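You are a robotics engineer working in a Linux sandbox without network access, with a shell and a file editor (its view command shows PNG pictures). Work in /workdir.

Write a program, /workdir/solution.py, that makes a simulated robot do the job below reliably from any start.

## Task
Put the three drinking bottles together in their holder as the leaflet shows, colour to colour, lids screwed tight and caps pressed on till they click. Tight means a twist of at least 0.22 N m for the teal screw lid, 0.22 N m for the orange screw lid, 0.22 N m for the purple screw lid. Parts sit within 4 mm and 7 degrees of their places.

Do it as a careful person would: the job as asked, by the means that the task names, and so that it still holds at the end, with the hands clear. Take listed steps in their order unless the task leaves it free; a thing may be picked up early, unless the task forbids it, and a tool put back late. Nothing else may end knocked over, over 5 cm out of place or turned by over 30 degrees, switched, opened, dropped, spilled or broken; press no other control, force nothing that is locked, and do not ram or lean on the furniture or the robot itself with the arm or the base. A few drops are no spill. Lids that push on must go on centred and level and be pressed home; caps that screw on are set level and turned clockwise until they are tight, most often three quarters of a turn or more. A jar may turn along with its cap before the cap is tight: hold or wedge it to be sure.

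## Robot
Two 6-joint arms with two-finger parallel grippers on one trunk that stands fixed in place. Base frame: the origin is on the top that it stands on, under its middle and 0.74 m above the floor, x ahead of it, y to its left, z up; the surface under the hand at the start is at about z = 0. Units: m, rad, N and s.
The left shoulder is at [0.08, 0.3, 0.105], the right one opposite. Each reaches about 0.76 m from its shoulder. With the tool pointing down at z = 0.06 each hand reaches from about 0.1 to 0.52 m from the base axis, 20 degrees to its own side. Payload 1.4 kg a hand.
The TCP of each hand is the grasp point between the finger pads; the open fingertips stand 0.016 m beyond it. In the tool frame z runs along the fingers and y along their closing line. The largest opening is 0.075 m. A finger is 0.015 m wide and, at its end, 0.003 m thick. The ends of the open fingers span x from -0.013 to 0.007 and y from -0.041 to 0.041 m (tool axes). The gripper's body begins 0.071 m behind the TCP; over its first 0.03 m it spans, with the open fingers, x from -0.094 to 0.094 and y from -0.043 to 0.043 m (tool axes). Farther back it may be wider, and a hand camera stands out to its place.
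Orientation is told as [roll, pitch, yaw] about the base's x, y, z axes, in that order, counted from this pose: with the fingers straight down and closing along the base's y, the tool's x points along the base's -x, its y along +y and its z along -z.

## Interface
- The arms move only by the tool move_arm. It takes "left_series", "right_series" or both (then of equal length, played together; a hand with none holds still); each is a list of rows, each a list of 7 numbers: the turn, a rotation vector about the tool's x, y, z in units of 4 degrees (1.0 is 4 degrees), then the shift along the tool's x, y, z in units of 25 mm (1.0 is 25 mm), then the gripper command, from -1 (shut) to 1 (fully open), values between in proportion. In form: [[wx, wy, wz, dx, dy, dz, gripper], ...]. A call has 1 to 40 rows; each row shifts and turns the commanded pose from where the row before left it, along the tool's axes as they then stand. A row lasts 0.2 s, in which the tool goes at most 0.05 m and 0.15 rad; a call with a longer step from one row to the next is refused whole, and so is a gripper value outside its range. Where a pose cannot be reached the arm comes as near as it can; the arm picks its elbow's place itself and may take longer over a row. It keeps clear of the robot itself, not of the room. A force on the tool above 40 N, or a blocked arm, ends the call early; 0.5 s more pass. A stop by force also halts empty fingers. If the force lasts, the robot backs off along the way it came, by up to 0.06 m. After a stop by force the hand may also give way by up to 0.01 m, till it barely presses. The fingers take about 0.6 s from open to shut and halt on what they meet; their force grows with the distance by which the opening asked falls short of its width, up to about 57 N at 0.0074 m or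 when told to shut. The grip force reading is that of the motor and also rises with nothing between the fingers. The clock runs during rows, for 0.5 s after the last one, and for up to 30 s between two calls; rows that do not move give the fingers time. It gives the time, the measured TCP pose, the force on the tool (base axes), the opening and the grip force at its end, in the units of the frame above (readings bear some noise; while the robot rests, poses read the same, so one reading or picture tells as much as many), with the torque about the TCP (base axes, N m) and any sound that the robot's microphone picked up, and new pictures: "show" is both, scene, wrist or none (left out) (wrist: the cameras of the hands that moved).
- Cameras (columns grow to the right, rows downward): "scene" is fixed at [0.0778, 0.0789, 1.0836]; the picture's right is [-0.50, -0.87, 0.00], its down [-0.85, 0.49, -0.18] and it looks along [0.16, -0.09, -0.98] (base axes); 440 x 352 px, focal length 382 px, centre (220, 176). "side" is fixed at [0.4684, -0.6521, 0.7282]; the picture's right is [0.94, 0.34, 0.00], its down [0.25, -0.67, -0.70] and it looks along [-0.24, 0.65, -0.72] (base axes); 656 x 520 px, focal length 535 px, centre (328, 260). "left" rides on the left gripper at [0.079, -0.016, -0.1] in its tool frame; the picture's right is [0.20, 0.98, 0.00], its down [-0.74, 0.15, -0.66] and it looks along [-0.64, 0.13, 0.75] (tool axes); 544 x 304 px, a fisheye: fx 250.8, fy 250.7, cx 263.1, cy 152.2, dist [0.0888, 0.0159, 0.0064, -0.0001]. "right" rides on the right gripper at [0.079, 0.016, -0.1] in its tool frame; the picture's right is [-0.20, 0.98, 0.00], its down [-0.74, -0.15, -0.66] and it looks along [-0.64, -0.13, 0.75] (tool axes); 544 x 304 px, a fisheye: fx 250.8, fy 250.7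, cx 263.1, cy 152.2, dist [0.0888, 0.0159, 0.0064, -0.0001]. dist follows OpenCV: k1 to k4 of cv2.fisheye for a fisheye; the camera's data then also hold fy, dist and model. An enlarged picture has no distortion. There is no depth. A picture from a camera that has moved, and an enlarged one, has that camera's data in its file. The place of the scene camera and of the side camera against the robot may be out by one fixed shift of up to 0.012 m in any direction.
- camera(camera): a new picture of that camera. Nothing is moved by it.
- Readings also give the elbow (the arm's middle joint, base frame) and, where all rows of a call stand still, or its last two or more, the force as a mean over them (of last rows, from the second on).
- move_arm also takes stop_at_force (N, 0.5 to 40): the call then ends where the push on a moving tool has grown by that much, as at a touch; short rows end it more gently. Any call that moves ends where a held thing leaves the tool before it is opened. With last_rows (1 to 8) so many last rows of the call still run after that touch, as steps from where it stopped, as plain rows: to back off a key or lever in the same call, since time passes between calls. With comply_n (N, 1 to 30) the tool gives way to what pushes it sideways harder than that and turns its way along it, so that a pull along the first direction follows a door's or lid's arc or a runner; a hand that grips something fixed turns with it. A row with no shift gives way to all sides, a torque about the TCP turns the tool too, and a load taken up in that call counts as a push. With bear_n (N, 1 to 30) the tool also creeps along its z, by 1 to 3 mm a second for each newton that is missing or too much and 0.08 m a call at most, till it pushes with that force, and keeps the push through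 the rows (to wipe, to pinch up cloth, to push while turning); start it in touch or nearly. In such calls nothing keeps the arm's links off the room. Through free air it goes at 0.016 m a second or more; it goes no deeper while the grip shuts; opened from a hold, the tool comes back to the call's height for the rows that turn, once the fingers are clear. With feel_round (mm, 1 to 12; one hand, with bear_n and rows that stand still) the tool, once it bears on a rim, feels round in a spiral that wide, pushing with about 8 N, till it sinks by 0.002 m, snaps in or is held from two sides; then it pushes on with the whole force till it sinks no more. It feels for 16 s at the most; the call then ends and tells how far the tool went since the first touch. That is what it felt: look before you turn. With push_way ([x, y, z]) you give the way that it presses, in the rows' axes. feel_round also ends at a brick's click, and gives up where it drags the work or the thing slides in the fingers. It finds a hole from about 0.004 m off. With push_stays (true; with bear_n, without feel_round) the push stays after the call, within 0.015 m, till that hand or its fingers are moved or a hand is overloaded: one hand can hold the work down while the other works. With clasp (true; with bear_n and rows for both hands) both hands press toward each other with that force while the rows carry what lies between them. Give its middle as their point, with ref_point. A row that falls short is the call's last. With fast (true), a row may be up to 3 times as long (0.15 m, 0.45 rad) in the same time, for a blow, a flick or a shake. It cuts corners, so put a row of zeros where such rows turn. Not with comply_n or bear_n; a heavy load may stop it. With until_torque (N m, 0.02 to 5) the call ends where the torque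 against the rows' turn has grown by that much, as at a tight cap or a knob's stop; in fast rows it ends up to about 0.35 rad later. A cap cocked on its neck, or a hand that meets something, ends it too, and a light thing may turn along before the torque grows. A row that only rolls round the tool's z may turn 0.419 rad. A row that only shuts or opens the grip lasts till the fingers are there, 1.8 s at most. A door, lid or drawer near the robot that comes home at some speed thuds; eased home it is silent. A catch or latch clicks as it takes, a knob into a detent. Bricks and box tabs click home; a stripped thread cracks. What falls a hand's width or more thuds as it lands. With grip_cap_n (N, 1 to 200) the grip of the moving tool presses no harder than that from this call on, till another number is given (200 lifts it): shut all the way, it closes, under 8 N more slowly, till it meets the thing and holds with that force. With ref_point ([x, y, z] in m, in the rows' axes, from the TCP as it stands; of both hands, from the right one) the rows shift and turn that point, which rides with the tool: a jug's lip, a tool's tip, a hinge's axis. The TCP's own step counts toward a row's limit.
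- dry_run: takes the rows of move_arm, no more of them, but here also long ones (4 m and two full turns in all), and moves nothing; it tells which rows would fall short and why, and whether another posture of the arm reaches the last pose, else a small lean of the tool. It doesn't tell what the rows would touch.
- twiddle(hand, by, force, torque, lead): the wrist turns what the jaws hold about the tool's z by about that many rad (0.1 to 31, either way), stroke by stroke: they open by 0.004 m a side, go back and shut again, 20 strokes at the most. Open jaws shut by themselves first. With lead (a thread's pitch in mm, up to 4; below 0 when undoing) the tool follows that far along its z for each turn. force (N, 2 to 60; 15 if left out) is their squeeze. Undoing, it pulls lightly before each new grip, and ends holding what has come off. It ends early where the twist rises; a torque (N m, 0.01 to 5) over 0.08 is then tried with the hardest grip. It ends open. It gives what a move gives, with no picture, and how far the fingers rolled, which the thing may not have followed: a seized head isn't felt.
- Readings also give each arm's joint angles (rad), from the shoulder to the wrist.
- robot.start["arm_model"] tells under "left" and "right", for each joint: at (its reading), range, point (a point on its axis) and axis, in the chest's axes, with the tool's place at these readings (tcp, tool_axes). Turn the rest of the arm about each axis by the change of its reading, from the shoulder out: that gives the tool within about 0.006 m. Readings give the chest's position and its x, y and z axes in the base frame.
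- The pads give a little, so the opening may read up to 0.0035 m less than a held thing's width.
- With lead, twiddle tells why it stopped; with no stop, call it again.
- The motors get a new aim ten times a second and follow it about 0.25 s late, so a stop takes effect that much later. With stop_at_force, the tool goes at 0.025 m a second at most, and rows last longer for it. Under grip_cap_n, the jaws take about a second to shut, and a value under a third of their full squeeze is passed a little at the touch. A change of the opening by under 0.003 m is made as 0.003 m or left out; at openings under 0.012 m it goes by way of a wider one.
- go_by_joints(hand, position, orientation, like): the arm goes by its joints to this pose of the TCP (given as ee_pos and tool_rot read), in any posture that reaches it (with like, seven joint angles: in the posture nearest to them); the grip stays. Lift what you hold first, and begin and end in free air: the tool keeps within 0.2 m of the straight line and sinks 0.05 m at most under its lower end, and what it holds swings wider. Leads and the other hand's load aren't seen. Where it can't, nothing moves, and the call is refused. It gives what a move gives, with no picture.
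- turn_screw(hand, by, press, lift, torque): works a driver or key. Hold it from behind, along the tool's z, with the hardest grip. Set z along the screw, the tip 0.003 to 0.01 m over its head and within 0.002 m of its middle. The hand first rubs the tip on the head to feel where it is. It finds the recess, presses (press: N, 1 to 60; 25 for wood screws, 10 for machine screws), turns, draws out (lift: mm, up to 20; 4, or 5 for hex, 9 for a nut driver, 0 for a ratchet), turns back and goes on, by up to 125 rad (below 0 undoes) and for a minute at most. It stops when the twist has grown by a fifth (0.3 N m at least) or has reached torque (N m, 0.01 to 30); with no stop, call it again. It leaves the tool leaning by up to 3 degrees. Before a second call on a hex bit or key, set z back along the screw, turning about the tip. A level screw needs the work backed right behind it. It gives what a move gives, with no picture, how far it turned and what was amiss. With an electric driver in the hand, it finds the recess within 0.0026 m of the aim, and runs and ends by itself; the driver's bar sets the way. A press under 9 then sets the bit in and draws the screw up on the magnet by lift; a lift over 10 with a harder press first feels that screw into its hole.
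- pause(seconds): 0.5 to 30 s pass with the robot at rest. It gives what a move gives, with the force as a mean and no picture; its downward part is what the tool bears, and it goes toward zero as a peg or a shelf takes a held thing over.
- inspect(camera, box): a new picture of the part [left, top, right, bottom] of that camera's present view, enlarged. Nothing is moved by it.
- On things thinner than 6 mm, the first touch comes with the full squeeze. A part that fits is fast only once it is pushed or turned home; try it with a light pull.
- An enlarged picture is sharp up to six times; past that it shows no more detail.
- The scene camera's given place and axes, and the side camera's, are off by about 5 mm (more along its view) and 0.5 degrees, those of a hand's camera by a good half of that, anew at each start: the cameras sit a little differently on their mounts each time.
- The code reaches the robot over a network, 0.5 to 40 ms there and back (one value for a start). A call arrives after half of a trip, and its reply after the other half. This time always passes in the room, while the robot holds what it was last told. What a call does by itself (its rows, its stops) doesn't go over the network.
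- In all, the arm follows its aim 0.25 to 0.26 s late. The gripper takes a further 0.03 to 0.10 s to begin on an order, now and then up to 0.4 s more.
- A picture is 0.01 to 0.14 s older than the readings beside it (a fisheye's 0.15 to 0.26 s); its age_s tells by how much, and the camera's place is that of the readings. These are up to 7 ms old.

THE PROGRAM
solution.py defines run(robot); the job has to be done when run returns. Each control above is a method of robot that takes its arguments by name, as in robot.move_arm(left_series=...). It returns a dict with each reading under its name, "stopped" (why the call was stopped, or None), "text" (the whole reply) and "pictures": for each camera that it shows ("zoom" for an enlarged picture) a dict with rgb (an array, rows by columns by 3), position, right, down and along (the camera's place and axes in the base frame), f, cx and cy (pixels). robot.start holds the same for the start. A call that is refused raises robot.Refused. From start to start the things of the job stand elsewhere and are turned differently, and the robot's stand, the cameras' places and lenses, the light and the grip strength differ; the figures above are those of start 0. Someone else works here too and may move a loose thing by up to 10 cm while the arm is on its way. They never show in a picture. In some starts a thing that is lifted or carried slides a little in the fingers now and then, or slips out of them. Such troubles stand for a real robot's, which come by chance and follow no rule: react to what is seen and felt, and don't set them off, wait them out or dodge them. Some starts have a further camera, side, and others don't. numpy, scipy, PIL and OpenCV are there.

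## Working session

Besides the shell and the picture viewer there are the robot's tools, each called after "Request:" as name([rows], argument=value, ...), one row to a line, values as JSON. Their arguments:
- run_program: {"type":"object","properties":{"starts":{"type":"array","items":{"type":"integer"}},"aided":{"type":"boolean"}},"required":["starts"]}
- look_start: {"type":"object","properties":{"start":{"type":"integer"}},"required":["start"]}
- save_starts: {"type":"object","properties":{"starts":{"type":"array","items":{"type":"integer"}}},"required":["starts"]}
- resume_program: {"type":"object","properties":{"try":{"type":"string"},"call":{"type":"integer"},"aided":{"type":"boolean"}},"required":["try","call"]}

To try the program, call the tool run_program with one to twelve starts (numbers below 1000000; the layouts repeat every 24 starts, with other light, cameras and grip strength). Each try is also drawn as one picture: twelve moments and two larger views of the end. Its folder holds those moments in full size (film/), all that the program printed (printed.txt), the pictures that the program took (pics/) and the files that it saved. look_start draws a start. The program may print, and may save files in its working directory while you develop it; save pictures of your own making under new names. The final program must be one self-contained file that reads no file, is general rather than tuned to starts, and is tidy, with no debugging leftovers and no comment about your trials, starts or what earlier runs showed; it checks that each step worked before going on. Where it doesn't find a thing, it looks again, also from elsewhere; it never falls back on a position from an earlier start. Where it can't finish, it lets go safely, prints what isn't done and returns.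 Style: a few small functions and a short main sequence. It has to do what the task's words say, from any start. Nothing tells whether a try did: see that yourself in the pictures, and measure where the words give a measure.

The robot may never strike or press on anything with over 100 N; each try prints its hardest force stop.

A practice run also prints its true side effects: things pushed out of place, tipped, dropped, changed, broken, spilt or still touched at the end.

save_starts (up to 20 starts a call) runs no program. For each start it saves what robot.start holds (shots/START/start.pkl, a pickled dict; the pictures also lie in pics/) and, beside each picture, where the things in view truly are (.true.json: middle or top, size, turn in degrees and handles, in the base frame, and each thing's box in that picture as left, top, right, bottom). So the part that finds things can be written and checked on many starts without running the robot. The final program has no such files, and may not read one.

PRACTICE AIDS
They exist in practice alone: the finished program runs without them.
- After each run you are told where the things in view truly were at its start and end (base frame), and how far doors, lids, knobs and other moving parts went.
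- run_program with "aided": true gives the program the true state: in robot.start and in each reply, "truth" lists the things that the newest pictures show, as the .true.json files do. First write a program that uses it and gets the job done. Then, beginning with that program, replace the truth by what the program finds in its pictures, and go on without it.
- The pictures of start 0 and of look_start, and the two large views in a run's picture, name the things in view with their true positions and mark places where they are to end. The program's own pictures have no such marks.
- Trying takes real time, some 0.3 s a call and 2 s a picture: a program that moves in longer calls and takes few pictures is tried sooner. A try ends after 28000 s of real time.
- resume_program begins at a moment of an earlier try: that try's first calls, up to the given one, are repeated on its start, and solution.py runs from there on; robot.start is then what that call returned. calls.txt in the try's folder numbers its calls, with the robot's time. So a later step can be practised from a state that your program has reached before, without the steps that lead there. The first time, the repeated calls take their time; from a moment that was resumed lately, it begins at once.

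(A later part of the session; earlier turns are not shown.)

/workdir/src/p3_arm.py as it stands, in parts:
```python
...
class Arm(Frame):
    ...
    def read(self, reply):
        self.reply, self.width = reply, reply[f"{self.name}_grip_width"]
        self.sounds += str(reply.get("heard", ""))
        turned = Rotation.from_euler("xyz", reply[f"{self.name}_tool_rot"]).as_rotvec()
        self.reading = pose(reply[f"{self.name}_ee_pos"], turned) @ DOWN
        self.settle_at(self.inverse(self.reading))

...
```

```bash
cd /workdir; cat src/p8*.py src/p9*.py; cat dev/harness.py dev/full.py dev/load.py; cat tools/build.sh
```

```text
# ---------------------------------------------------------------------------------------------- handling

def reach_for(world, arm, part, anchor, grip):
    """Bring the open fingers round a part, with two looks on the way; the grip is given in the anchor's axes."""
    planned = anchor.pose()
    arm.set_fingers(opening_for(part))
    travel(world, arm, arm.joints_for(planned @ grip @ slide(Z, -STAND_OFF)))
    for back in (0.025, 0):
        shown = part in world.look_at(arm, [part])
        if not shown or any(t.found and t.trust < LOST and not t.parent for t in world.needed):
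            part.doubt()
            raise Trouble(f"the {part.name} or a thing beside it does not show where it was")
        goal = spun_like(anchor.pose(), planned) @ grip
        if arm.glide(goal @ slide(Z, -back)):
            raise Trouble(f"the hand met something on its way to the {part.name}")
    arm.settle_on(goal)


def close_on(arm, part):
    arm.set_fingers(0)
    note("width", arm.width, arm.reply[f"{arm.name}_finger_force"])
    if not HOLDS[part.kind].least - 8 * MM < arm.width < HOLDS[part.kind].most + 5 * MM:
        part.doubt()
        raise Trouble(f"the fingers closed to {arm.width / MM:.0f} mm on the {part.name}")


def pick(world, arm, part, grip):
    """Grip a part and lift it. From then on it rides with the tool, centred between the fingers."""
    reach_for(world, arm, part, part, grip)
    close_on(arm, part)
    if part.shape is SHAPES["sleeved straw"]:
        sleeve = Thing(world.belief, "sleeve")
        sleeve.reset(part.pose(), spread(1, 1))
        part.shape, sleeve.found, sleeve.trust = SHAPES["straw"], True, SURE
        world.things.append(sleeve)
    held = inv(arm.tool.pose()) @ part.pose()
    centre = carry(held, inv(held)[2, 3] * Z[None])[0]
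    held = pose(centre * [1, 0, 1], np.cross(held[:3, 2], held[:3, 2] * [1, 0, 1])) @ pose(-centre) @ held
    part.reset(held, spread(0, 0), arm.tool)
    part.loosen_in(arm.tool.pose(), spread([2, 0.6, 2], [1.5, 2.5, 1.5]))
    arm.load, arm.tries = part, 0
    carry_to(arm, slide(Z, LIFT) @ part.pose())


def holds(arm):
    return arm.width > HOLDS[arm.load.kind].least - 9 * MM


def carry_to(arm, T, **options):
    """Move the held part along a straight line to a pose."""
    stopped = arm.glide(spun_like(T, arm.load.pose()) @ inv(arm.load.local), **options)
    if not holds(arm):
        raise Trouble(f"the {arm.load.name} slipped out of the fingers")
    if stopped:
        raise Trouble(f"the {arm.load.name} met something: {stopped}")


def bring_over(world, arm, T, costs, rise):
    """Carry the held part to a point over a pose, turned as the costs favour."""
    travel(world, arm, arm.joints_for(slide(Z, rise) @ T @ SPINS[costs.argmin()] @ inv(arm.load.local)))


def misfit(part, T):
    """How far a part is beside and above a pose, and how far it leans from it."""
    here = inv(T) @ part.pose()
    return norm(here[:2, 3]), here[2, 3], angle_between(here[:3, 2], Z)


def watch(world, arm, *others):
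    """Look at the held part, which may have slid in the fingers, and at what lies round its foot."""
    part = arm.load
    part.jolt(0.5)
    shown = world.look_at(arm, [part, *others], part.pose()[:3, 3] + 0.04 * grid(*[(-1, 1)] * 3))
    if part not in shown:
        part.jolt(10)
        shown = world.look_at(arm, [part, *others])
    if part not in shown:
        raise Trouble(f"the {part.name} does not show in the fingers")
    return shown


def line_up(world, arm, place, height, tolerance):
    """Hold the part about that high over its place, and correct and look until it is centred and level."""
    part = arm.load
    for _ in range(5):
        for sink in np.linspace(3 * MM, 0, 5):
            carry_to(arm, place.pose(height + sink))
            beside, above, _ = misfit(part, place.pose())
            if beside < 0.7 * tolerance and above < height + 5 * MM:
                break
        watch(world, arm, place.seat)
        beside, above, lean = misfit(part, place.pose())
        note("line up", np.array([beside / MM, above / MM, lean / DEG]))
        if beside < tolerance and lean < 1.2 * DEG:
            return


def ease_in(arm, place, height, step):
    """Lower the held part to a height over its place in steps, each of which centres it anew, or till it sticks."""
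    above, behind = misfit(arm.load, place.pose())[1], 0
    while above > height + MM and behind < 0.014:
        aim = max(above - max(3 * MM, min(step, (above - height) / 2)), height - MM)
        carry_to(arm, place.pose(aim))
        above = misfit(arm.load, place.pose())[1]
        behind += above - aim
    return above


def touch_down(arm, T):
    """Lower the held part a little beyond a pose, so that it bears lightly on what it meets, and ease off."""
    carry_to(arm, slide(Z, -6 * MM) @ T, push=downward(0), spacing=0.012)
    arm.follow([arm.q], push=downward(0))


def insert(world, arm, place):
    """Line the held part up with its place and lower it in; where it lands on the rim, try anew."""
    part, seat, heights = arm.load, place.seat, SEATS[arm.load.kind]
    seat.jolt(0.5)
    seat.trust = SURE
    if seat not in watch(world, arm, seat) and seat.trust < SURE / 2:
        seat.doubt()
        raise Trouble(f"the {seat.name} does not show where it was")
    if heights.clear - heights.fit > 8 * MM:
        line_up(world, arm, place, heights.clear + 6 * MM, 2.5 * MM)
    trial = max(heights.fit - 0.01, heights.leave + MM * (part.kind == "cap"))
    for _ in range(4):
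        line_up(world, arm, place, heights.fit + 4 * MM, heights.play)
        ease_in(arm, place, trial, 3 * MM)
        seat.jolt(0.5)
        watch(world, arm, seat)
        beside, above, lean = misfit(part, place.pose())
        note("trial", np.array([beside / MM, above / MM, lean / DEG]), truth_of(part.kind))
        entered = above < (heights.fit + trial) / 2
        if entered and ease_in(arm, place, heights.leave + 3 * MM, heights.fit / 10) < heights.leave + 8 * MM:
            return touch_down(arm, place.pose(heights.leave))
    raise Trouble(f"the {part.name} does not go in")


def open_and_leave(arm):
    arm.set_fingers(arm.gape)
    arm.glide(arm.tool.pose() @ slide(Z, -STAND_OFF))


def let_go(arm, local, parent=None):
    """Open the fingers and back away along them; the part is expected to settle at that pose."""
    part, arm.load = arm.load, None
    part.reset(local, spread([1.5, 1.5, 3], 1.5), parent)
    open_and_leave(arm)


def confirm(world, arm, place, highest):
    """See that the part which the hand has left sits at its place; if not, it counts as loose again."""
    part = place.part
    world.holder.jolt(1)
    shown = part in world.look_at(arm, [part, place.seat]) or any(examine(world, part) for _ in range(3))
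    beside, above, lean = misfit(part, place.pose())
    note("confirm", part.name, shown, np.array([beside / MM, above / MM, lean / DEG]), truth_of(part.kind))
    if not shown or beside > 4 * MM or above > highest or lean > 6 * DEG:
        place.part, part.mishaps = None, part.mishaps + 1
        part.attach(None) if shown else world.lose(part)
        raise Trouble(f"the {part.name} does not sit at its place")
    part.local = slide(Z, max(-above - MM, 0)) @ part.local


def set_aside(world, arm, place):
    """Put the held part down on the bare table, where a new grip can take it on to its place."""
    part, grip = arm.load, inv(arm.load.local)[None]
    T = plan_stopover(world, part, [Take(0, arm, grip)], place)[2]
    part.mishaps += 1
    if T is None:
        raise Trouble(f"no place to put the {part.name} down")
    note("set aside", T[:3, 2:].T)
    bring_over(world, arm, T, table_costs(world, part, T, arm, grip), LIFT)
    with contextlib.suppress(Trouble):
        watch(world, arm)
    carry_to(arm, slide(Z, 8 * MM) @ T)
    touch_down(arm, T)
    let_go(arm, part.pose())
    part.doubt()


def draw_back(world, arm):
    """After trouble, give up a load that has slipped, and leave a tight spot."""
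    slipped = arm.load and not holds(arm)
    if slipped:
        world.lose(arm.load)
        arm.load = None
    if not arm.load:
        arm.set_fingers(arm.gape)
    for _ in range(5):
        if clearance(world, arm, arm.q[None], arm.width, arm.carried())[0] < PATH_MARGIN:
            here = arm.tool.pose()
            arm.glide(slide(Z, 0.03) @ here if arm.load or slipped else here @ slide(Z, -0.03))


# ---------------------------------------------------------------------------------------------- fastening

TIGHT, FREE_TURNS, MOST_TURNS = 0.3, 2.3, 7


def twist_once(arm, path, push):
    """One clockwise stroke under a push; returns the twist at its end, by the torque read and the wrist's lag."""
    stopped = arm.follow(path, push=downward(push), rest=2)
    lag = Rotation.from_matrix((arm.reading @ inv(arm.frames(path[-1])[-1]))[:3, :3]).as_rotvec()[2]
    twist = (arm.reply[f"{arm.name}_torque"][2] + STIFFNESS[-1] * lag) / 2
    arm.follow([arm.q] if stopped else path[-1:], push=downward(0))
    if stopped:
        raise Trouble(f"the stroke was stopped: {stopped}")
    return twist


def screw_tight(world, place):
    """Turn a lid stroke by stroke till the twist stays high; a firm push keeps the bottle from turning along."""
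    lid, bottle = place.part, place.seat
    arm, stroke = plan_stroke(world, lid)
    note("stroke", arm.name, len(stroke), stroke[0][:3, 2])
    reach_for(world, arm, lid, bottle, stroke[0])
    poses, twists = bottle.pose() @ stroke, [0]
    path = arm.joints_for(poses)
    for turns in np.arange(0, MOST_TURNS, (len(stroke) - 1) / len(SPINS)):
        close_on(arm, lid)
        twists.append(twist_once(arm, path, LID_PUSH if turns > FREE_TURNS or max(twists) > TIGHT / 2 else 8))
        note("twist", round(turns, 2), round(twists[-1], 3))
        if min(twists[-2:]) > TIGHT:
            break
        arm.set_fingers(arm.gape)
        arm.follow(path[::-1])
        arm.settle_on(poses[0])
    lid.reset(place.local @ slide(Z, 2 * MM), spread([1, 1, 4], 1), bottle)
    open_and_leave(arm)
    confirm(world, arm, place, highest=8 * MM)
    if min(twists[-2:]) < TIGHT or misfit(lid, place.pose())[1] > 3 * MM:
        raise Trouble(f"the {lid.name} is not tight")


def press_home(arm):
    """Press the gripped cap down, harder each time, as far as the arm allows. True if it clicks."""
    q = arm.q
    for force in (CAP_PUSH, 22, 30):
        if "snap" not in arm.sounds and (force == CAP_PUSH or arm.give(q, force) < 1):
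            arm.follow(np.linspace(q, arm.strained(q, downward(force)), 5)[1:], rest=2, push=downward(0))
            arm.follow([q], push=downward(0))
    return "snap" in arm.sounds


def press_again(world, place):
    """Grip a cap that has not clicked with the arm that can press hardest there, and press it home."""
    cap = place.part
    _, arm, grip = best_take(ways_to_take(world, cap, cap.pose()),
                             lambda arm, grips: hold_costs(world, arm, cap, cap.pose(), grips, 0, 22))
    if arm is None:
        raise Trouble(f"no room to press the {cap.name}")
    reach_for(world, arm, cap, cap, grip)
    arm.sounds = ""
    close_on(arm, cap)
    clicked = press_home(arm)
    open_and_leave(arm)
    confirm(world, arm, place, highest=4 * MM)
    if not clicked:
        raise Trouble(f"the {cap.name} does not click")


# ---------------------------------------------------------------------------------------------- the job

MOST_TRIES = 14


def suits(part, place):
    return part.found and part.colour in (None, place.colour) and not isinstance(part.parent, Thing)


def plan_fetch(world, kind, places):
    """The part that is easiest to bring to one of the places, by a stopover if need be, and how to take it."""
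    ways = {part: ways_to_take(world, part, part.pose(), (0, 6 * MM, -6 * MM)) for part in world.parts[kind]
            if any(suits(part, place) for place in places)}
    pairs = [(part, place) for part in ways for place in places if ways[part] and suits(part, place)]
    takes = [best_take(ways[part], functools.partial(seat_costs, world, part, place)) for part, place in pairs]
    best = cheapest((take.cost, take, part) for take, (part, _) in zip(takes, pairs))
    for part, place in pairs:
        if best[0] > min(way.cost.min() for way in ways[part]) + 6:
            cost, take, _ = plan_stopover(world, part, ways[part], place)
            best = cheapest([best, (cost + 1, take, part)])
    if not np.isfinite(best[0]):
        raise Trouble(f"no {kind} is to be seen and reached")
    note("plan", best[2].name, best[0], best[1].arm.name, best[1].grip[:3, 2:].T.ravel(), best[2].pose()[:3, 2:].T.ravel())
    return best[1:]


def fetch(world, kind, places):
    take, part = plan_fetch(world, kind, places)
    try:
        pick(world, take.arm, part, take.grip)
    except Trouble:
        part.mishaps += 1
        raise
    return take.arm


def deliver(world, arm, places):
    """Put the held part in the best of its places, or down for a new grip if this one suits none."""
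    part, seat = arm.load, SEATS[arm.load.kind]
    choices = [(seat_costs(world, part, place, arm, inv(part.local)[None]), place) for place in places if suits(part, place)]
    costs, place = min(choices, key=lambda choice: choice[0].min())
    arm.tries += 1
    if not np.isfinite(costs.min()) or arm.tries % 3 == 0:
        return set_aside(world, arm, place)
    costs += min(arm.tries - 1, 3) * world.random.random(costs.shape)
    bring_over(world, arm, place.pose(), costs, seat.clear + 0.03)
    arm.sounds = ""
    insert(world, arm, place)
    fast = press_home(arm) if part.kind == "cap" else part.kind != "lid"
    place.part, rest = part, seat.leave * (part.kind == "lid")
    let_go(arm, place.local @ slide(Z, rest), place.seat)
    confirm(world, arm, place, highest=rest + 3.5 * MM)
    place.done = fast


def advance(world, kind, places):
    """Do the next thing for one step of the leaflet: fasten a part that is in place, or bring the next one."""
    survey(world)
    placed = next((place for place in places if place.part), None)
    if placed:
        {"lid": screw_tight, "cap": press_again}.get(kind, lambda *_: None)(world, placed)
        placed.done = True
    else:
        deliver(world, next((arm for arm in world.arms if arm.load), None) or fetch(world, kind, places), places)


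def attempt(world, action, *arguments):
    """Run an action; after trouble, bring the hands into the clear. True if there was none."""
    try:
        action(world, *arguments)
        return True
    except (Trouble, world.robot.Refused) as trouble:
        print(f"Trouble: {trouble}.")
        note("TROUBLE", trouble)
    for arm in world.arms:
        with contextlib.suppress(Trouble, world.robot.Refused):
            draw_back(world, arm)
    return False


def clear_hands(world):
    for arm in world.arms:
        if arm.load:
            set_aside(world, arm, None)
    park(world, *world.arms)


def unfold(world):
    for arm in world.arms:
        stops = [arm.q, arm.q - 0.6 * np.eye(6)[1], arm.parked * [0, 1, 1, 1, 1, 1], arm.parked]
        arm.follow(np.vstack([arm.sweep(a, b, 0.04) for a, b in zip(stops, stops[1:])]))


def assemble(world):
    """Go through the leaflet's steps; a second round takes up what could not be done at first."""
    for kind, places in 2 * list(world.places.items()):
        for _ in range(MOST_TRIES):
            if any(place.is_open() for place in places):
                checkpoint(world, f"{kind}_{len(ROBOT.log) - 1 + ROBOT.base}")
                attempt(world, advance, kind, [place for place in places if place.is_open()])
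        any(attempt(world, clear_hands) for _ in range(3))
    undone = [place.name for places in world.places.values() for place in places if not place.done]
    print("Not done: " + ", ".join(undone) if undone else "All three bottles are put together.")


# ---- development harness
import sys, pickle, io, time, os
sys.path[:0] = ['/workdir/dev', '/workdir/tools']
from base import Rec
from dbg import short, overlay
np.set_printoptions(precision=4, suppress=True, linewidth=200)
LOG = open('notes.txt', 'a')
ROBOT = None
def note(*a):
    if a[0] == 'TROUBLE':
        ROBOT.troubles = getattr(ROBOT, 'troubles', 0) + 1 if 'troubles' in ROBOT.__dict__ else 1
        if ROBOT.troubles > MAX_TROUBLES: print(*a, file=LOG, flush=True); raise SystemError('too many troubles')
    print(f'[{len(ROBOT.log) - 1 + ROBOT.base}]', *a, file=LOG, flush=True)
class _P(pickle.Pickler):
    def persistent_id(s, o):
        if o is ROBOT: return ('robot', 0)
        if isinstance(o, type) and globals().get(o.__name__) is o and o.__module__ == __name__: return ('cls', o.__name__)
        if isinstance(o, Shape): return ('shape', [k for k, v in SHAPES.items() if v is o][0])
        if isinstance(o, Fit): return ('none', 0)
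class _U(pickle.Unpickler):
    def persistent_load(s, p): return {'robot': lambda: ROBOT, 'cls': lambda: globals()[p[1]], 'shape': lambda: SHAPES.get(p[1], SHAPES['next job']), 'none': lambda: None}[p[0]]()
def checkpoint(world, tag, *extra):
    n = len(ROBOT.log) - 1 + ROBOT.base
    _P(open(f'ck_{tag}.pkl', 'wb')).dump((n, ROBOT.start, world, extra)); note('checkpoint', tag)
def restore(path):
    n, start, world, extra = _U(open(path, 'rb')).load(); ROBOT.base = n; ROBOT.start = start
    for a in world.arms: a.aim = getattr(a, 'aim', a.reading)
    return (world, *extra)
_follow_things = World.follow_things
os.makedirs('ov', exist_ok=True)
def _ft(self, view, first=()):
    for t in self.things: t.fit = None
    r = _follow_things(self, view, first)
    cam = 'scene' if view.camera is self.scene else 'hand'
    note('  see', cam, ' '.join(f"{short(t)}{'' if t in r else '!'}:{t.fit.quality * 100:.0f}" if t.fit else f'{short(t)}:none' for t in self.things if t.fit or t in first))
    cv2.imwrite(f'ov/{len(ROBOT.log) - 1 + ROBOT.base:04d}.jpg', overlay(view, 1))
    return r
World.follow_things = _ft
_take_in = World.take_in
def _ti(self, view):
    before = {t for t in self.things if t.found}
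    _take_in(self, view)
    after = {t for t in self.things if t.found}
    if before != after:
        note('  found', *[f'{short(t)}{t.middle().round(3)}z{t.pose()[2, 2]:.2f}' for t in after - before], 'lost', *map(short, before - after), 'missing', *[short(t) for t in self.needed if not t.found])
        cv2.imwrite(f'ov/{len(ROBOT.log) - 1 + ROBOT.base:04d}.jpg', overlay(view, 1))
World.take_in = _ti
_follow = Arm.follow
def _fo(self, path, rest=1, **o):
    r = _follow(self, path, rest, **o)
    if len(path) or r or 'sound' in self.reply['text']:
        path = path if len(path) else [self.q]
        e = step_between(self.frames(path[-1])[-1], self.reading); R = self.reading[:3, :3]
        note('  move', self.name, len(path), 'err', (R @ e[:3] / MM).round(1), (R @ e[3:] / DEG).round(1), 'F', self.reply[self.name + '_wrist_force'], 'T', self.reply[self.name + '_torque'], 'w', self.width, 'push' if o.get('push') is not None else '', [l[:110] for l in self.reply['text'].split('\n') if not l.startswith(('clock', 'left', 'right', 'chest', 'stops so'))] or '')
    return r
Arm.follow = _fo
def start_dev(robot):
    global ROBOT
    ROBOT = Rec(robot); ROBOT.base = 0
    return ROBOT
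def end_dev():
    slim = [(n, k, {a: b for a, b in r.items() if a != 'pictures'} if i and not KEEP else r, dt) for i, (n, k, r, dt) in enumerate(ROBOT.log)]
    pickle.dump(slim, open('log.pkl', 'wb'))
KEEP = False
MAX_TROUBLES = 8

def truth_of(*names):
    for n, k, r, _ in ROBOT.log[::-1]:
        if 'truth' in r and r.get('pictures'):
            return [(t['name'], t['centre'], t['yaw'], t['tilt']) for t in r['truth'] if any(x in t['name'] for x in names)]
def run(robot):
    robot = start_dev(robot)
    try:
        world = World(robot)
        unfold(world)
        assemble(world)
    finally:
        end_dev()
"""offline loader: exec the src modules + harness in this namespace"""
import sys, glob, os, tempfile, time, pickle, json
sys.path[:0] = ['/workdir/dev', '/workdir/tools']
os.makedirs('/tmp/w', exist_ok=True); os.chdir('/tmp/w')
exec(''.join(open(f).read() for f in sorted(glob.glob('/workdir/src/p[1-9]*.py'))) + open('/workdir/dev/harness.py').read())
class _R:
    log = [0]; base = 0; start = None
    class Refused(Exception): pass
ROBOT = _R()
from truth import truth
from dbg import nearest, report
def note(*a):
    if not os.environ.get("QUIET"): print("   ", *a)

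class Stop(BaseException): pass
class Replay:
    """returns the logged replies of a run, whatever is asked"""
    class Refused(Exception): pass
    def __init__(s, run):
        s.dir = f'/workdir/runs/{run}'; s.L = pickle.load(open(s.dir + '/log.pkl', 'rb'))
        s.start = s.L[0][2]; s.base = 0; s.until = 10 ** 9
        files = sorted((f for f in glob.glob(s.dir + '/pics/*.png') if not os.path.basename(f).startswith('000')), key=lambda f: int(os.path.basename(f).split('_')[0]))
        calls = [i for i, l in enumerate(s.L) if l[0] in ('inspect', 'camera')]
        assert len(files) == len(calls), (len(files), len(calls))
        s.files = dict(zip(calls, files))
    def picture(s, i):
        p = json.load(open(s.files[i][:-3] + 'json')); p['rgb'] = cv2.imread(s.files[i])[..., ::-1].copy()
        return p
    def __getattr__(s, n):
        if n.startswith('__') or n == 'troubles': raise AttributeError(n)
        def f(**k):
            i = len(s.log)
            if i > s.until: raise Stop
            name, _, r, _ = s.L[i]
            if name != n: print('diverged at', i, name, n); raise Stop
            if i in s.files: r = dict(r, pictures={'zoom' if n == 'inspect' else k['camera']: s.picture(i)})
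            s.log.append((n, k, r, 0)); return r
        return f
VIEWS = {}
_vi = View.__init__
def _vinit(self, world, picture, camera, offset):
    _vi(self, world, picture, camera, offset)
    if picture is not ROBOT.start['pictures'].get('scene') and all(picture is not p for p in ROBOT.start['pictures'].values()):
        VIEWS['last'] = self
        if len(ROBOT.log) - 1 == VIEWS.get('stop'): raise Stop
View.__init__ = _vinit
def replay(run, until, view=False, ck=None):
    """the world as it stood after call `until` (with view: just as that call's picture came in)"""
    global ROBOT
    ROBOT = Replay(run)
    cks = {int(f.split('_')[-1][:-4]): f for f in glob.glob(ROBOT.dir + '/ck_*_*.pkl')}
    n = max(k for k in cks if k < until) if ck is None else ck
    w, = restore(cks[n]); ROBOT.base = 0; ROBOT.log = ROBOT.L[:n + 1]; ROBOT.until = until
    VIEWS['stop'] = until if view else None
    kind = os.path.basename(cks[n]).split('_')[1]
    try:
        while True: attempt(w, advance, kind, [p for p in w.places[kind] if p.is_open()])
    except Stop: pass
    VIEWS['stop'] = None
    return w
def sig(t, other=None):
    H = t.jacobian_against(other); return np.sqrt(np.diag(H @ t.belief.P @ H.T)) / spread(1, 1)
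def show(view, name='m', sc=1):
    cv2.imwrite(f'/workdir/view/{name}.png', overlay(view, sc))
#!/bin/bash
cd /workdir; cat src/p[1-9]*.py dev/harness.py "$@" > solution.py; python -m py_compile solution.py
```

```bash
cd /workdir; grep -H TROUBLE runs/02[2-5]_*/notes.txt | sed 's/runs\///; s/\/notes.txt:/ /' | cut -c1-150; cat tools/ed.py tools/ins.py tools/tr.py
```

```text
023_start0 [138] TROUBLE the orange bottle does not go in
023_start0 [705] TROUBLE the purple lid does not show where it was
023_start0 [721] TROUBLE the purple lid does not show where it was
023_start0 [732] TROUBLE no place to put the straw down
023_start0 [744] TROUBLE no place to put the straw down
023_start0 [756] TROUBLE no place to put the straw down
023_start0 TROUBLE no place to put the straw down
023_start10 [50] TROUBLE the purple bottle or a thing beside it does not show where it was
023_start5 [29] TROUBLE the teal bottle or a thing beside it does not show where it was
023_start5 [144] TROUBLE the teal bottle or a thing beside it does not show where it was
023_start5 [161] TROUBLE the teal bottle or a thing beside it does not show where it was
024_start1 [218] TROUBLE no free way for the right arm
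024_start1 [682] TROUBLE no free way for the right arm
024_start13 [363] TROUBLE the basket does not sit at its place
024_start13 [415] TROUBLE the basket does not sit at its place
024_start13 [499] TROUBLE the basket does not sit at its place
024_start13 [608] TROUBLE the basket does not sit at its place
024_start13 [621] TROUBLE no basket is to be seen and reached
024_start13 [632] TROUBLE no basket is to be seen and reached
024_start13 TROUBLE no basket is to be seen and reached
024_start15 [24] TROUBLE the orange bottle or a thing beside it does not show where it was
024_start15 [299] TROUBLE the right arm was stopped on its way: stopped in row 17 (right hand): the held thing left the tool; the commanded pose is no
024_start15 [374] TROUBLE no free way for the left arm
024_start15 [376] TROUBLE no free way for the left arm
024_start15 [1030] TROUBLE the right hand does not get to its aim
024_start15 [1056] TROUBLE the right hand does not get to its aim
024_start19 [472] TROUBLE the orange lid or a thing beside it does not show where it was
024_start4 [277] TROUBLE no basket is to be seen and reached
024_start4 [288] TROUBLE no basket is to be seen and reached
024_start4 [299] TROUBLE no basket is to be seen and reached
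024_start4 [310] TROUBLE no basket is to be seen and reached
024_start4 [321] TROUBLE no basket is to be seen and reached
024_start4 [332] TROUBLE no basket is to be seen and reached
024_start4 TROUBLE no basket is to be seen and reached
024_start7 [275] TROUBLE no free way for the right arm
024_start7 [287] TROUBLE no free way for the right arm
024_start7 [511] TROUBLE no free way for the right arm
024_start7 [513] TROUBLE no free way for the right arm
024_start7 [515] TROUBLE no free way for the right arm
024_start7 [601] TROUBLE no free way for the right arm
024_start7 TROUBLE no free way for the right arm
025_start13 [345] TROUBLE the basket does not sit at its place
025_start13 [394] TROUBLE the basket does not sit at its place
025_start13 [444] TROUBLE the basket does not sit at its place
025_start13 [503] TROUBLE the basket does not sit at its place
025_start13 [741] TROUBLE the orange lid met something: stopped in row 2 (right hand): the arm was blocked; the commanded pose is now the measured one
025_start13 [778] TROUBLE the orange lid met something: stopped in row 2 (right hand): the arm was blocked; the commanded pose is now the measured one
025_start13 [1278] TROUBLE no lid is to be seen and reached
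025_start13 [1408] TROUBLE no lid is to be seen and reached
025_start13 TROUBLE no lid is to be seen and reached
025_start16 [277] TROUBLE the basket does not sit at its place
025_start16 [473] TROUBLE the basket does not sit at its place
025_start16 [503] TROUBLE the basket does not show in the fingers
025_start16 [519] TROUBLE the basket does not show in the fingers
025_start16 [537] TROUBLE the basket met something: it fell short
025_start16 [556] TROUBLE the basket does not show in the fingers
025_start16 [572] TROUBLE the basket does not show in the fingers
025_start16 [590] TROUBLE the basket met something: it fell short
025_start16 TROUBLE the left arm was stopped on its way: None
025_start26 [677] TROUBLE the orange lid does not go in
025_start26 [742] TROUBLE the right arm cannot follow a straight line
025_start27 [324] TROUBLE the teal bottle does not go in
025_start27 [422] TROUBLE the teal bottle does not go in
025_start30 [170] TROUBLE the teal bottle does not go in
025_start30 [303] TROUBLE the basket does not sit at its place
025_start30 [427] TROUBLE the teal bottle does not show where it was
025_start30 [525] TROUBLE the basket does not go in
025_start30 [546] TROUBLE the basket met something: it fell short
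025_start30 [550] TROUBLE the right arm was stopped on its way: None
025_start30 [646] TROUBLE the teal bottle does not show where it was
025_start30 [705] TROUBLE the teal bottle does not show where it was
025_start30 TROUBLE the teal bottle does not show where it was
025_start31 [254] TROUBLE the basket or a thing beside it does not show where it was
025_start31 [409] TROUBLE the basket does not go in
025_start31 [502] TROUBLE the basket does not go in
025_start32 [142] TROUBLE the orange bottle does not go in
025_start32 [1054] TROUBLE the left arm cannot follow a straight line
025_start32 [1125] TROUBLE the fingers closed to 0 mm on the teal cap
025_start32 [1150] TROUBLE the fingers closed to 0 mm on the teal cap
025_start32 [1172] TROUBLE the teal cap or a thing beside it does not show where it was
025_start32 [1215] TROUBLE the left arm was stopped on its way: None
025_start35 [213] TROUBLE the purple bottle met something: it fell short
025_start35 [309] TROUBLE the basket does not sit at its place
025_start35 [359] TROUBLE the basket does not sit at its place
025_start35 [650] TROUBLE the stroke was stopped: stopped in row 14 (left hand): the force on the tool passed its limit at 40 N (the readings are from
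025_start35 [1305] TROUBLE the left arm cannot follow a straight line
025_start36 [212] TROUBLE the basket does not sit at its place
025_start36 [263] TROUBLE the basket does not sit at its place
025_start36 [313] TROUBLE the basket does not sit at its place
025_start36 [392] TROUBLE the basket does not sit at its place
025_start36 [518] TROUBLE the basket does not sit at its place
025_start36 [733] TROUBLE no basket is to be seen and reached
025_start36 [829] TROUBLE no basket is to be seen and reached
025_start36 [925] TROUBLE no basket is to be seen and reached
025_start36 TROUBLE no basket is to be seen and reached
025_start38 [93] TROUBLE the orange bottle does not go in
025_start38 [198] TROUBLE the purple bottle or a thing beside it does not show where it was
025_start4 [861] TROUBLE the straw slipped out of the fingers
025_start4 [928] TROUBLE no straw is to be seen and reached
025_start4 [939] TROUBLE no straw is to be seen and reached
025_start4 [950] TROUBLE no straw is to be seen and reached
025_start4 [961] TROUBLE no straw is to be seen and reached
025_start4 [972] TROUBLE no straw is to be seen and reached
025_start4 [983] TROUBLE no straw is to be seen and reached
025_start4 [994] TROUBLE no straw is to be seen and reached
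025_start4 TROUBLE no straw is to be seen and reached
025_start42 [327] TROUBLE the basket does not sit at its place
025_start42 [534] TROUBLE the basket does not go in
025_start42 [551] TROUBLE the orange bottle does not show where it was
025_start42 [662] TROUBLE the basket does not go in
025_start42 [678] TROUBLE the orange bottle does not show where it was
025_start42 [782] TROUBLE the basket met something: it fell short
025_start42 [853] TROUBLE the basket met something: it fell short
025_start42 [975] TROUBLE the basket does not go in
025_start42 TROUBLE the orange bottle does not show where it was
def sub(f,a,b):
    f='/workdir/'+f
    s=open(f).read(); assert s.count(a)==1,(f,a,s.count(a)); open(f,'w').write(s.replace(a,b))
def between(f,a,b,new):
    """replace from the start of a up to (not including) b"""
    f='/workdir/'+f
    s=open(f).read(); assert s.count(a)==1,(f,a,s.count(a)); i=s.index(a); j=s.index(b,i+1) if b else len(s)
    open(f,'w').write(s[:i]+new+s[j:])
"""ins.py kind runs...: compact view of insertions"""
import sys,re,glob
kind=sys.argv[1]
for pat in sys.argv[2:]:
  for d in sorted(glob.glob(f'/workdir/runs/{pat}')):
    L=open(d+'/notes.txt').read().split('\n'); cur=None; out=[]; on=False
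    for l in L:
        m=re.match(r'\[(\d+)\] checkpoint (\w+?)_',l)
        if m: cur=m[2]; on=False
        if cur!=kind: continue
        n=l.split(']')[0][1:]
        if 'line up' in l:
            v=[float(x) for x in l.split('[')[2].split(']')[0].split()]
            if not on: out.append(f'\n{d.split("/")[-1]}[{n}]')
            on=True; out.append(f'LU({v[0]:.1f},{v[1]:.0f},{v[2]:.1f})')
        elif on and ' move ' in l:
            e=[float(x) for x in l.split('[')[2].split(']')[0].split()]; F=eval(l.split(' F ')[1].split(' T ')[0])
            out.append(f'{e[2]:.0f}/{F[2]:.0f}'+('p' if 'push' in l else ''))
        elif '] trial' in l:
            v=[float(x) for x in l.split('[')[2].split(']')[0].split()]; out.append(f'TR({v[0]:.1f},{v[1]:.0f},{v[2]:.1f})')
        elif '] confirm' in l: out.append('OK'); on=False
        elif 'TROUBLE' in l: out.append('TROUBLE'); on=False
    print(' '.join(out))
"""tr.py run word [from to]: true places of matching things whenever they change"""
import sys,pickle,numpy as np
L=pickle.load(open(f'/workdir/runs/{sys.argv[1]}/log.pkl','rb'))
a,b=(int(sys.argv[3]),int(sys.argv[4])) if len(sys.argv)>3 else (0,10**9)
seen=[]
for i,(n,k,r,dt) in enumerate(L):
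    if a<=i<=b:
        for t in r.get('truth',[]):
            if sys.argv[2] in t['name']:
                c=np.r_[t['centre'],t['tilt']/2000]
                if not any(nm==t['name'] and np.abs(c-x).max()<.0025 for nm,x in seen[-40:]):
                    seen.append((t['name'],c)); print(i,t['name'],t['centre'],'tilt',t['tilt'],'yaw',t['yaw'])
```

```bash
cd /workdir; for s in "13 345" "13 394" "35 309" "16 277" "42 327" "30 303" "36 212"; do set -- $s; echo "== $1"; grep -n -B6 "^\[$2\] TROUBLE" runs/025_start$1/notes.txt | cut -c1-230 | grep -v ' move '; done
```

```text
== 13
313-[344]   see hand pB:58 K:68 oL:82 S:59
314-[345]   see scene H:66 pB:83 K:66 oL:86
315-[345] confirm basket True [3.318  9.751  0.3803] [('white fruit basket', [0.35, 0.107, 0.097], 93.0, 0), ('white fruit basket', [0.35, 0.021, 0.097], 165.0, 0), ('white fruit basket', [0.349, 0.195, 0.097], 59.0, 0)]
316:[345] TROUBLE the basket does not sit at its place
== 13
356-[393]   see hand pB:67 K:57 S:79
357-[394]   see scene H:67 pB:81 K:66 K!:27 oL:86
358-[394] confirm basket True [3.023  9.4788 0.5352] [('white fruit basket', [0.35, 0.107, 0.097], 93.0, 0), ('white fruit basket', [0.35, 0.021, 0.097], 154.0, 0), ('white fruit basket', [0.349, 0.195, 0.097], 59.0, 0)]
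359:[394] TROUBLE the basket does not sit at its place
== 35
284-[308]   see hand oB:71 K:65
285-[309]   see scene H:67 tB:71 oB:78 pB:74 K:64
286-[309] confirm basket True [2.1598 8.5431 0.3887] [('white fruit basket', [0.219, 0.51, 0.037], 1.0, 0), ('white fruit basket', [0.242, 0.388, 0.045], 122.0, 0), ('white fruit basket', [0.355, 0.109, 0.097], 118.0, 0)]
287:[309] TROUBLE the basket does not sit at its place
== 16
256-[276]   see hand tB:67 K:59
257-[277]   see scene tB:none oB:56 K:64 U:42
258-[277] confirm basket True [1.6009 8.4506 0.5115] [('white fruit basket', [0.169, 0.456, 0.037], 72.0, 0), ('white fruit basket', [0.35, 0.295, 0.097], 33.0, 0), ('white fruit basket', [0.595, 0.542, 0.021], -93.0, 86)]
259:[277] TROUBLE the basket does not sit at its place
== 42
314-[326]   see hand tB:58 oB:63 K:70
315-[327]   see scene H:69 tB:70 oB:88 pB:63 K:62
316-[327] confirm basket True [0.7466 7.5715 0.9449] [('white fruit basket', [0.27, 0.528, 0.037], -36.0, 0), ('white fruit basket', [0.351, 0.057, 0.097], -153.0, 0), ('white fruit basket', [0.335, 0.236, 0.045], 169.0, 0)]
317:[327] TROUBLE the basket does not sit at its place
== 30
281-[302]   see hand tB:56 K:62
282-[303]   see scene H:71 tB:66 oB:62 K:61
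283-[303] confirm basket True [2.8001 7.8248 1.995 ] [('white fruit basket', [0.261, 0.268, 0.045], -114.0, 0), ('white fruit basket', [0.349, -0.006, 0.097], 52.0, 0), ('white fruit basket', [0.351, 0.118, 0.045], -71.0, 0)]
284:[303] TROUBLE the basket does not sit at its place
== 36
195-[211]   see hand oB:68 K:68
196-[212]   see scene H:75 tB:55 oB:84 pB:53 K:67
197-[212] confirm basket True [0.9527 8.9677 0.6123] [('white fruit basket', [0.35, -0.092, 0.097], 40.0, 0), ('white fruit basket', [0.262, 0.285, 0.045], 81.0, 0), ('white fruit basket', [0.505, 0.276, 0.045], 22.0, 0)]
198:[212] TROUBLE the basket does not sit at its place
```

```bash
cd /workdir; cat > tools/conf.py <<'E'
import sys,glob,re,collections
out=collections.defaultdict(list)
for pat in sys.argv[1:]:
  for d in sorted(glob.glob(f'/workdir/runs/{pat}')):
    L=open(d+'/notes.txt').read().split('\n')
    for i,l in enumerate(L):
        m=re.match(r'\[(\d+)\] confirm (?:(\w+) )?(bottle|basket|lid|straw|cap) (\w+) \[(.*?)\]',l)
        if m:
            k={'bottle':'B','basket':'K','lid':'L','straw':'S','cap':'C'}[m[3]]; tag=(m[2][0] if m[2] else '')+k
            see=[x for x in L[i-2:i] if ' see ' in x]
            q=['/'.join(re.findall(r'(?<![a-z])'+tag+r'!?:(\w+)',x)) for x in see]
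            v=[float(x) for x in m[5].split()]
            out[m[3]].append(f"{q}{v[0]:.0f},{v[1]:.0f},{v[2]:.0f}".replace("'",'').replace(' ',''))
for k,v in out.items(): print(k,' '.join(v))
E
python tools/conf.py '025_*' '024_*'
```

```text
bottle [75,none]0,1,1 [73,none]0,2,1 [77,54]2,-1,1 [63,none]1,1,1 [67,none]0,2,0 [71,64]1,0,1 [68,none]0,1,0 [75,none]1,1,1 [76,70]1,-0,1 [71,71]1,1,0 [77,66]1,1,0 [71,none]2,2,0 [77,62]1,2,0 [68,none]1,2,0 [79,none]1,1,0 [73,29]1,2,0 [69,none]0,1,0 [70,68]2,-0,0 [76,none]1,1,1 [76,none]1,3,1 [64,none]1,2,1 [76,33]1,3,1 [72,70]2,1,0 [70,70]3,-1,0 [78,70]1,2,0 [71,54]2,1,0 [66,64]1,1,1 [72,none]1,2,0 [73,none]1,1,0 [58,71]1,-2,0 [75,none]1,2,0 [65,none]0,1,0 [71,48]1,2,1 [70,none]1,3,1 [70,none]1,2,1 [73,59]2,-0,1 [65,none]1,1,1 [60,65]1,-1,1 [67,69]1,2,0 [72,none]1,1,1 [73,none]1,2,1 [75,62]1,0,0 [36,none]1,2,1 [74,none]1,3,1 [49,57]2,-1,1 [64,none]1,1,0 [48,none]1,1,1 [76,none]1,1,1 [72,none]1,1,1 [71,none]0,2,0 [68,61]1,2,0 [72,79]1,1,0 [74,86]2,1,0 [72,none]1,-0,0 [74,none]1,2,0 [60,none]1,1,0 [71,46]2,-0,1 [69,none]2,1,1 [75,none]1,2,0 [73,66]0,-0,0
basket [68,62]1,0,0 [44/46,17/59]1,-9,1 [68,66]3,10,0 [57,66/27]3,9,1 [52,65/27]3,10,0 [60,66/27]3,9,0 [59,62/26]1,1,0 [59,64]2,8,1 [61,none]1,0,0 [41,50/55]2,-1,1 [43,61/55]2,8,1 [67,56]2,0,0 [67,59/60]0,0,0 [70,58/58]0,0,0 [68,62]1,0,0 [63,64]1,0,0 [67/69,50/63/63]1,0,0 [62,61]3,8,2 [70/25,51/55]1,0,0 [62,56/45]1,0,0 [71,56]1,0,0 [62,56/49]0,0,0 [66,58/53]0,2,1 [65,59]1,0,0 [64,none]1,0,0 [62/59,64/61/62]1,1,0 [65,64]2,9,0 [60,60]3,8,2 [60,57]1,1,0 [43/59,63/65]1,1,2 [67,59/60/64]1,0,0 [68,67]1,9,1 [65,68/65]0,7,0 [67,69/71]1,7,0 [70/12]0,-0,0 [13]0,-0,0 [56,64]1,-0,0 [65,none]1,1,0 [53,57]1,-0,0 [63,63/68]1,1,0 [66,52/84]1,0,0 [58,56/none]1,0,0 [59,49/58]1,1,0 [70,62]1,8,1 [61,55/60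]1,0,0 [67,57/59]1,0,0 [67,none]1,0,1 [68,55]1,0,0 [56,57/none]1,0,0 [68,60]1,0,0 [53,none]0,1,0 [56,none/58]1,1,0 [60,60]1,0,0 [63,none]1,1,0 [7/74]0,0,0 [8]0,0,0 [6/70]0,0,0 [7/71]0,0,0 [62,none]1,1,0 [66,52]1,0,0 [66/60,59/56/51]1,-0,0 [58,51]1,0,0 [64,none/53]0,1,0 [52,35/56]0,-9,0 [68,51]1,0,0 [71,58]1,0,0 [38/54,57/54]0,1,0 [61,55/99]1,0,0 [55,60/68]1,1,0 [69,none]0,0,0 [65,56/none]0,0,0 [61,55/57]0,0,0
lid [79,none]0,8,0 [73,none]0,-1,0 [83,59]0,8,0 [79,none]0,-2,0 [76,70]0,9,0 [73,none]0,1,0 [79,58]1,9,0 [73,none]0,-0,0 [72,none]0,-12,0 [80,none]0,9,0 [76,70]1,-1,0 [72,none]0,9,0 [72,none]0,-1,0 [76,none]0,9,0 [77,70]1,-0,0 [78,none]1,9,0 [68,none]1,-1,0 [86,54]0,9,0 [71,none]0,-0,0 [88,60]1,8,0 [78,60]1,-0,0 [77,none]0,9,0 [75,none]0,-1,0 [78,none]0,9,0 [74,none]0,0,0 [77,none]1,9,0 [79,none]0,-0,0 [80,66]0,9,0 [75,65]0,0,0 [77,81]0,9,0 [75,none]1,-1,0 [81,65]0,9,0 [80,62]0,-0,0 [77,none]0,9,0 [67,none]0,-0,0 [75,none]0,9,0 [69,none]0,-0,0 [86,50]0,9,0 [76,none]1,-1,0 [76,none]0,9,0 [78,none]0,-0,0 [84,77]0,9,0 [81,none]0,1,0 [76,44]0,9,0 [75,none]1,-1,0 [74,none]1,8,0 [69,none]0,-1,0 [79,none]1,9,0 [73,none]0,-1,0 [83,72]0,9,0 [74,none]0,-0,0 [79,none]0,9,0 [71,none]0,-0,0 [82,none]0,9,0 [75,none]0,0,0 [73,none]0,9,0 [75,none]1,-1,0 [79,none]0,9,0 [77,none]0,0,0 [79,none]0,9,0 [74,none]0,-0,0 [83,70]0,9,0 [75,none]0,-1,0 [79,none]0,9,0 [72,74]0,0,0 [78,68]0,9,0 [74,none]0,-1,0 [79,64]0,9,0 [70,none]0,-0,0 [87,71]0,9,0 [77,71]1,-1,0 [79,76]0,9,0 [74,69]0,-0,0 [87,73]0,9,0 [75,69]0,0,0 [81,none]1,9,0 [74,none]0,-1,0 [76,none]0,9,0 [79,none]1,-1,0
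straw [none,71]1,0,0 [none,74/66]1,0,0 [76,72]1,0,0 [none,76]0,-0,0 [none,80]0,0,0 [none,76/78/76]0,0,0 [none,77]0,0,0 [none,71]1,0,0 [none,71/77/75]0,-0,0 [none,79]0,1,0 [69/none,79/80]0,0,0 [none,79/80]0,-0,0 [none,78]1,-0,0 [none,72]0,1,0 [none,79/77/71]0,0,0 [none,80]0,0,0 [none,79]0,1,0 [none,79/81]0,0,0 [none,76]1,-0,0 [none,74/75]1,-0,0 [none,79]0,0,0 [76,79]1,0,0 [75,77]1,0,0 [none,73]0,0,0 [74,78]1,0,0 [74/74,77/77]0,-0,0 [none,80]1,0,0 [71,77]0,0,0 [76/75/62,79/78]0,0,0 [none,77]1,-0,0 [none,77/78]0,-0,0 [none,77/73]1,-0,0 [none,74]0,1,0 [none,73/74]0,1,0 [none,72/74]0,1,0
cap [78,75]0,0,0 [81,none]0,0,0 [81,none]0,0,0 [73,none]0,0,0 [76,none]0,-0,0 [76,none]0,0,0 [82,none]0,0,0 [79,none]0,0,0 [75,65]0,0,0 [75,none]0,0,0 [86,none]0,0,0 [86,76]0,0,0 [82,none]0,0,0 [80,81]0,0,0 [76,73]0,0,0 [77,none]0,0,0 [77,none]0,0,0 [75,none]1,0,0 [73,none]0,0,0 [76,none]0,0,0 [84,74]0,0,0 [77,none]1,0,0 [79,none]0,0,0 [89,75]0,0,0 [78,none]0,0,0 [78,none]0,0,0 [81,none]0,0,0 [80,none]0,0,0 [78,none]0,0,0 [78,77]0,0,0 [74,74]0,0,0 [78,70]0,-0,0 [80,75]0,0,0
```

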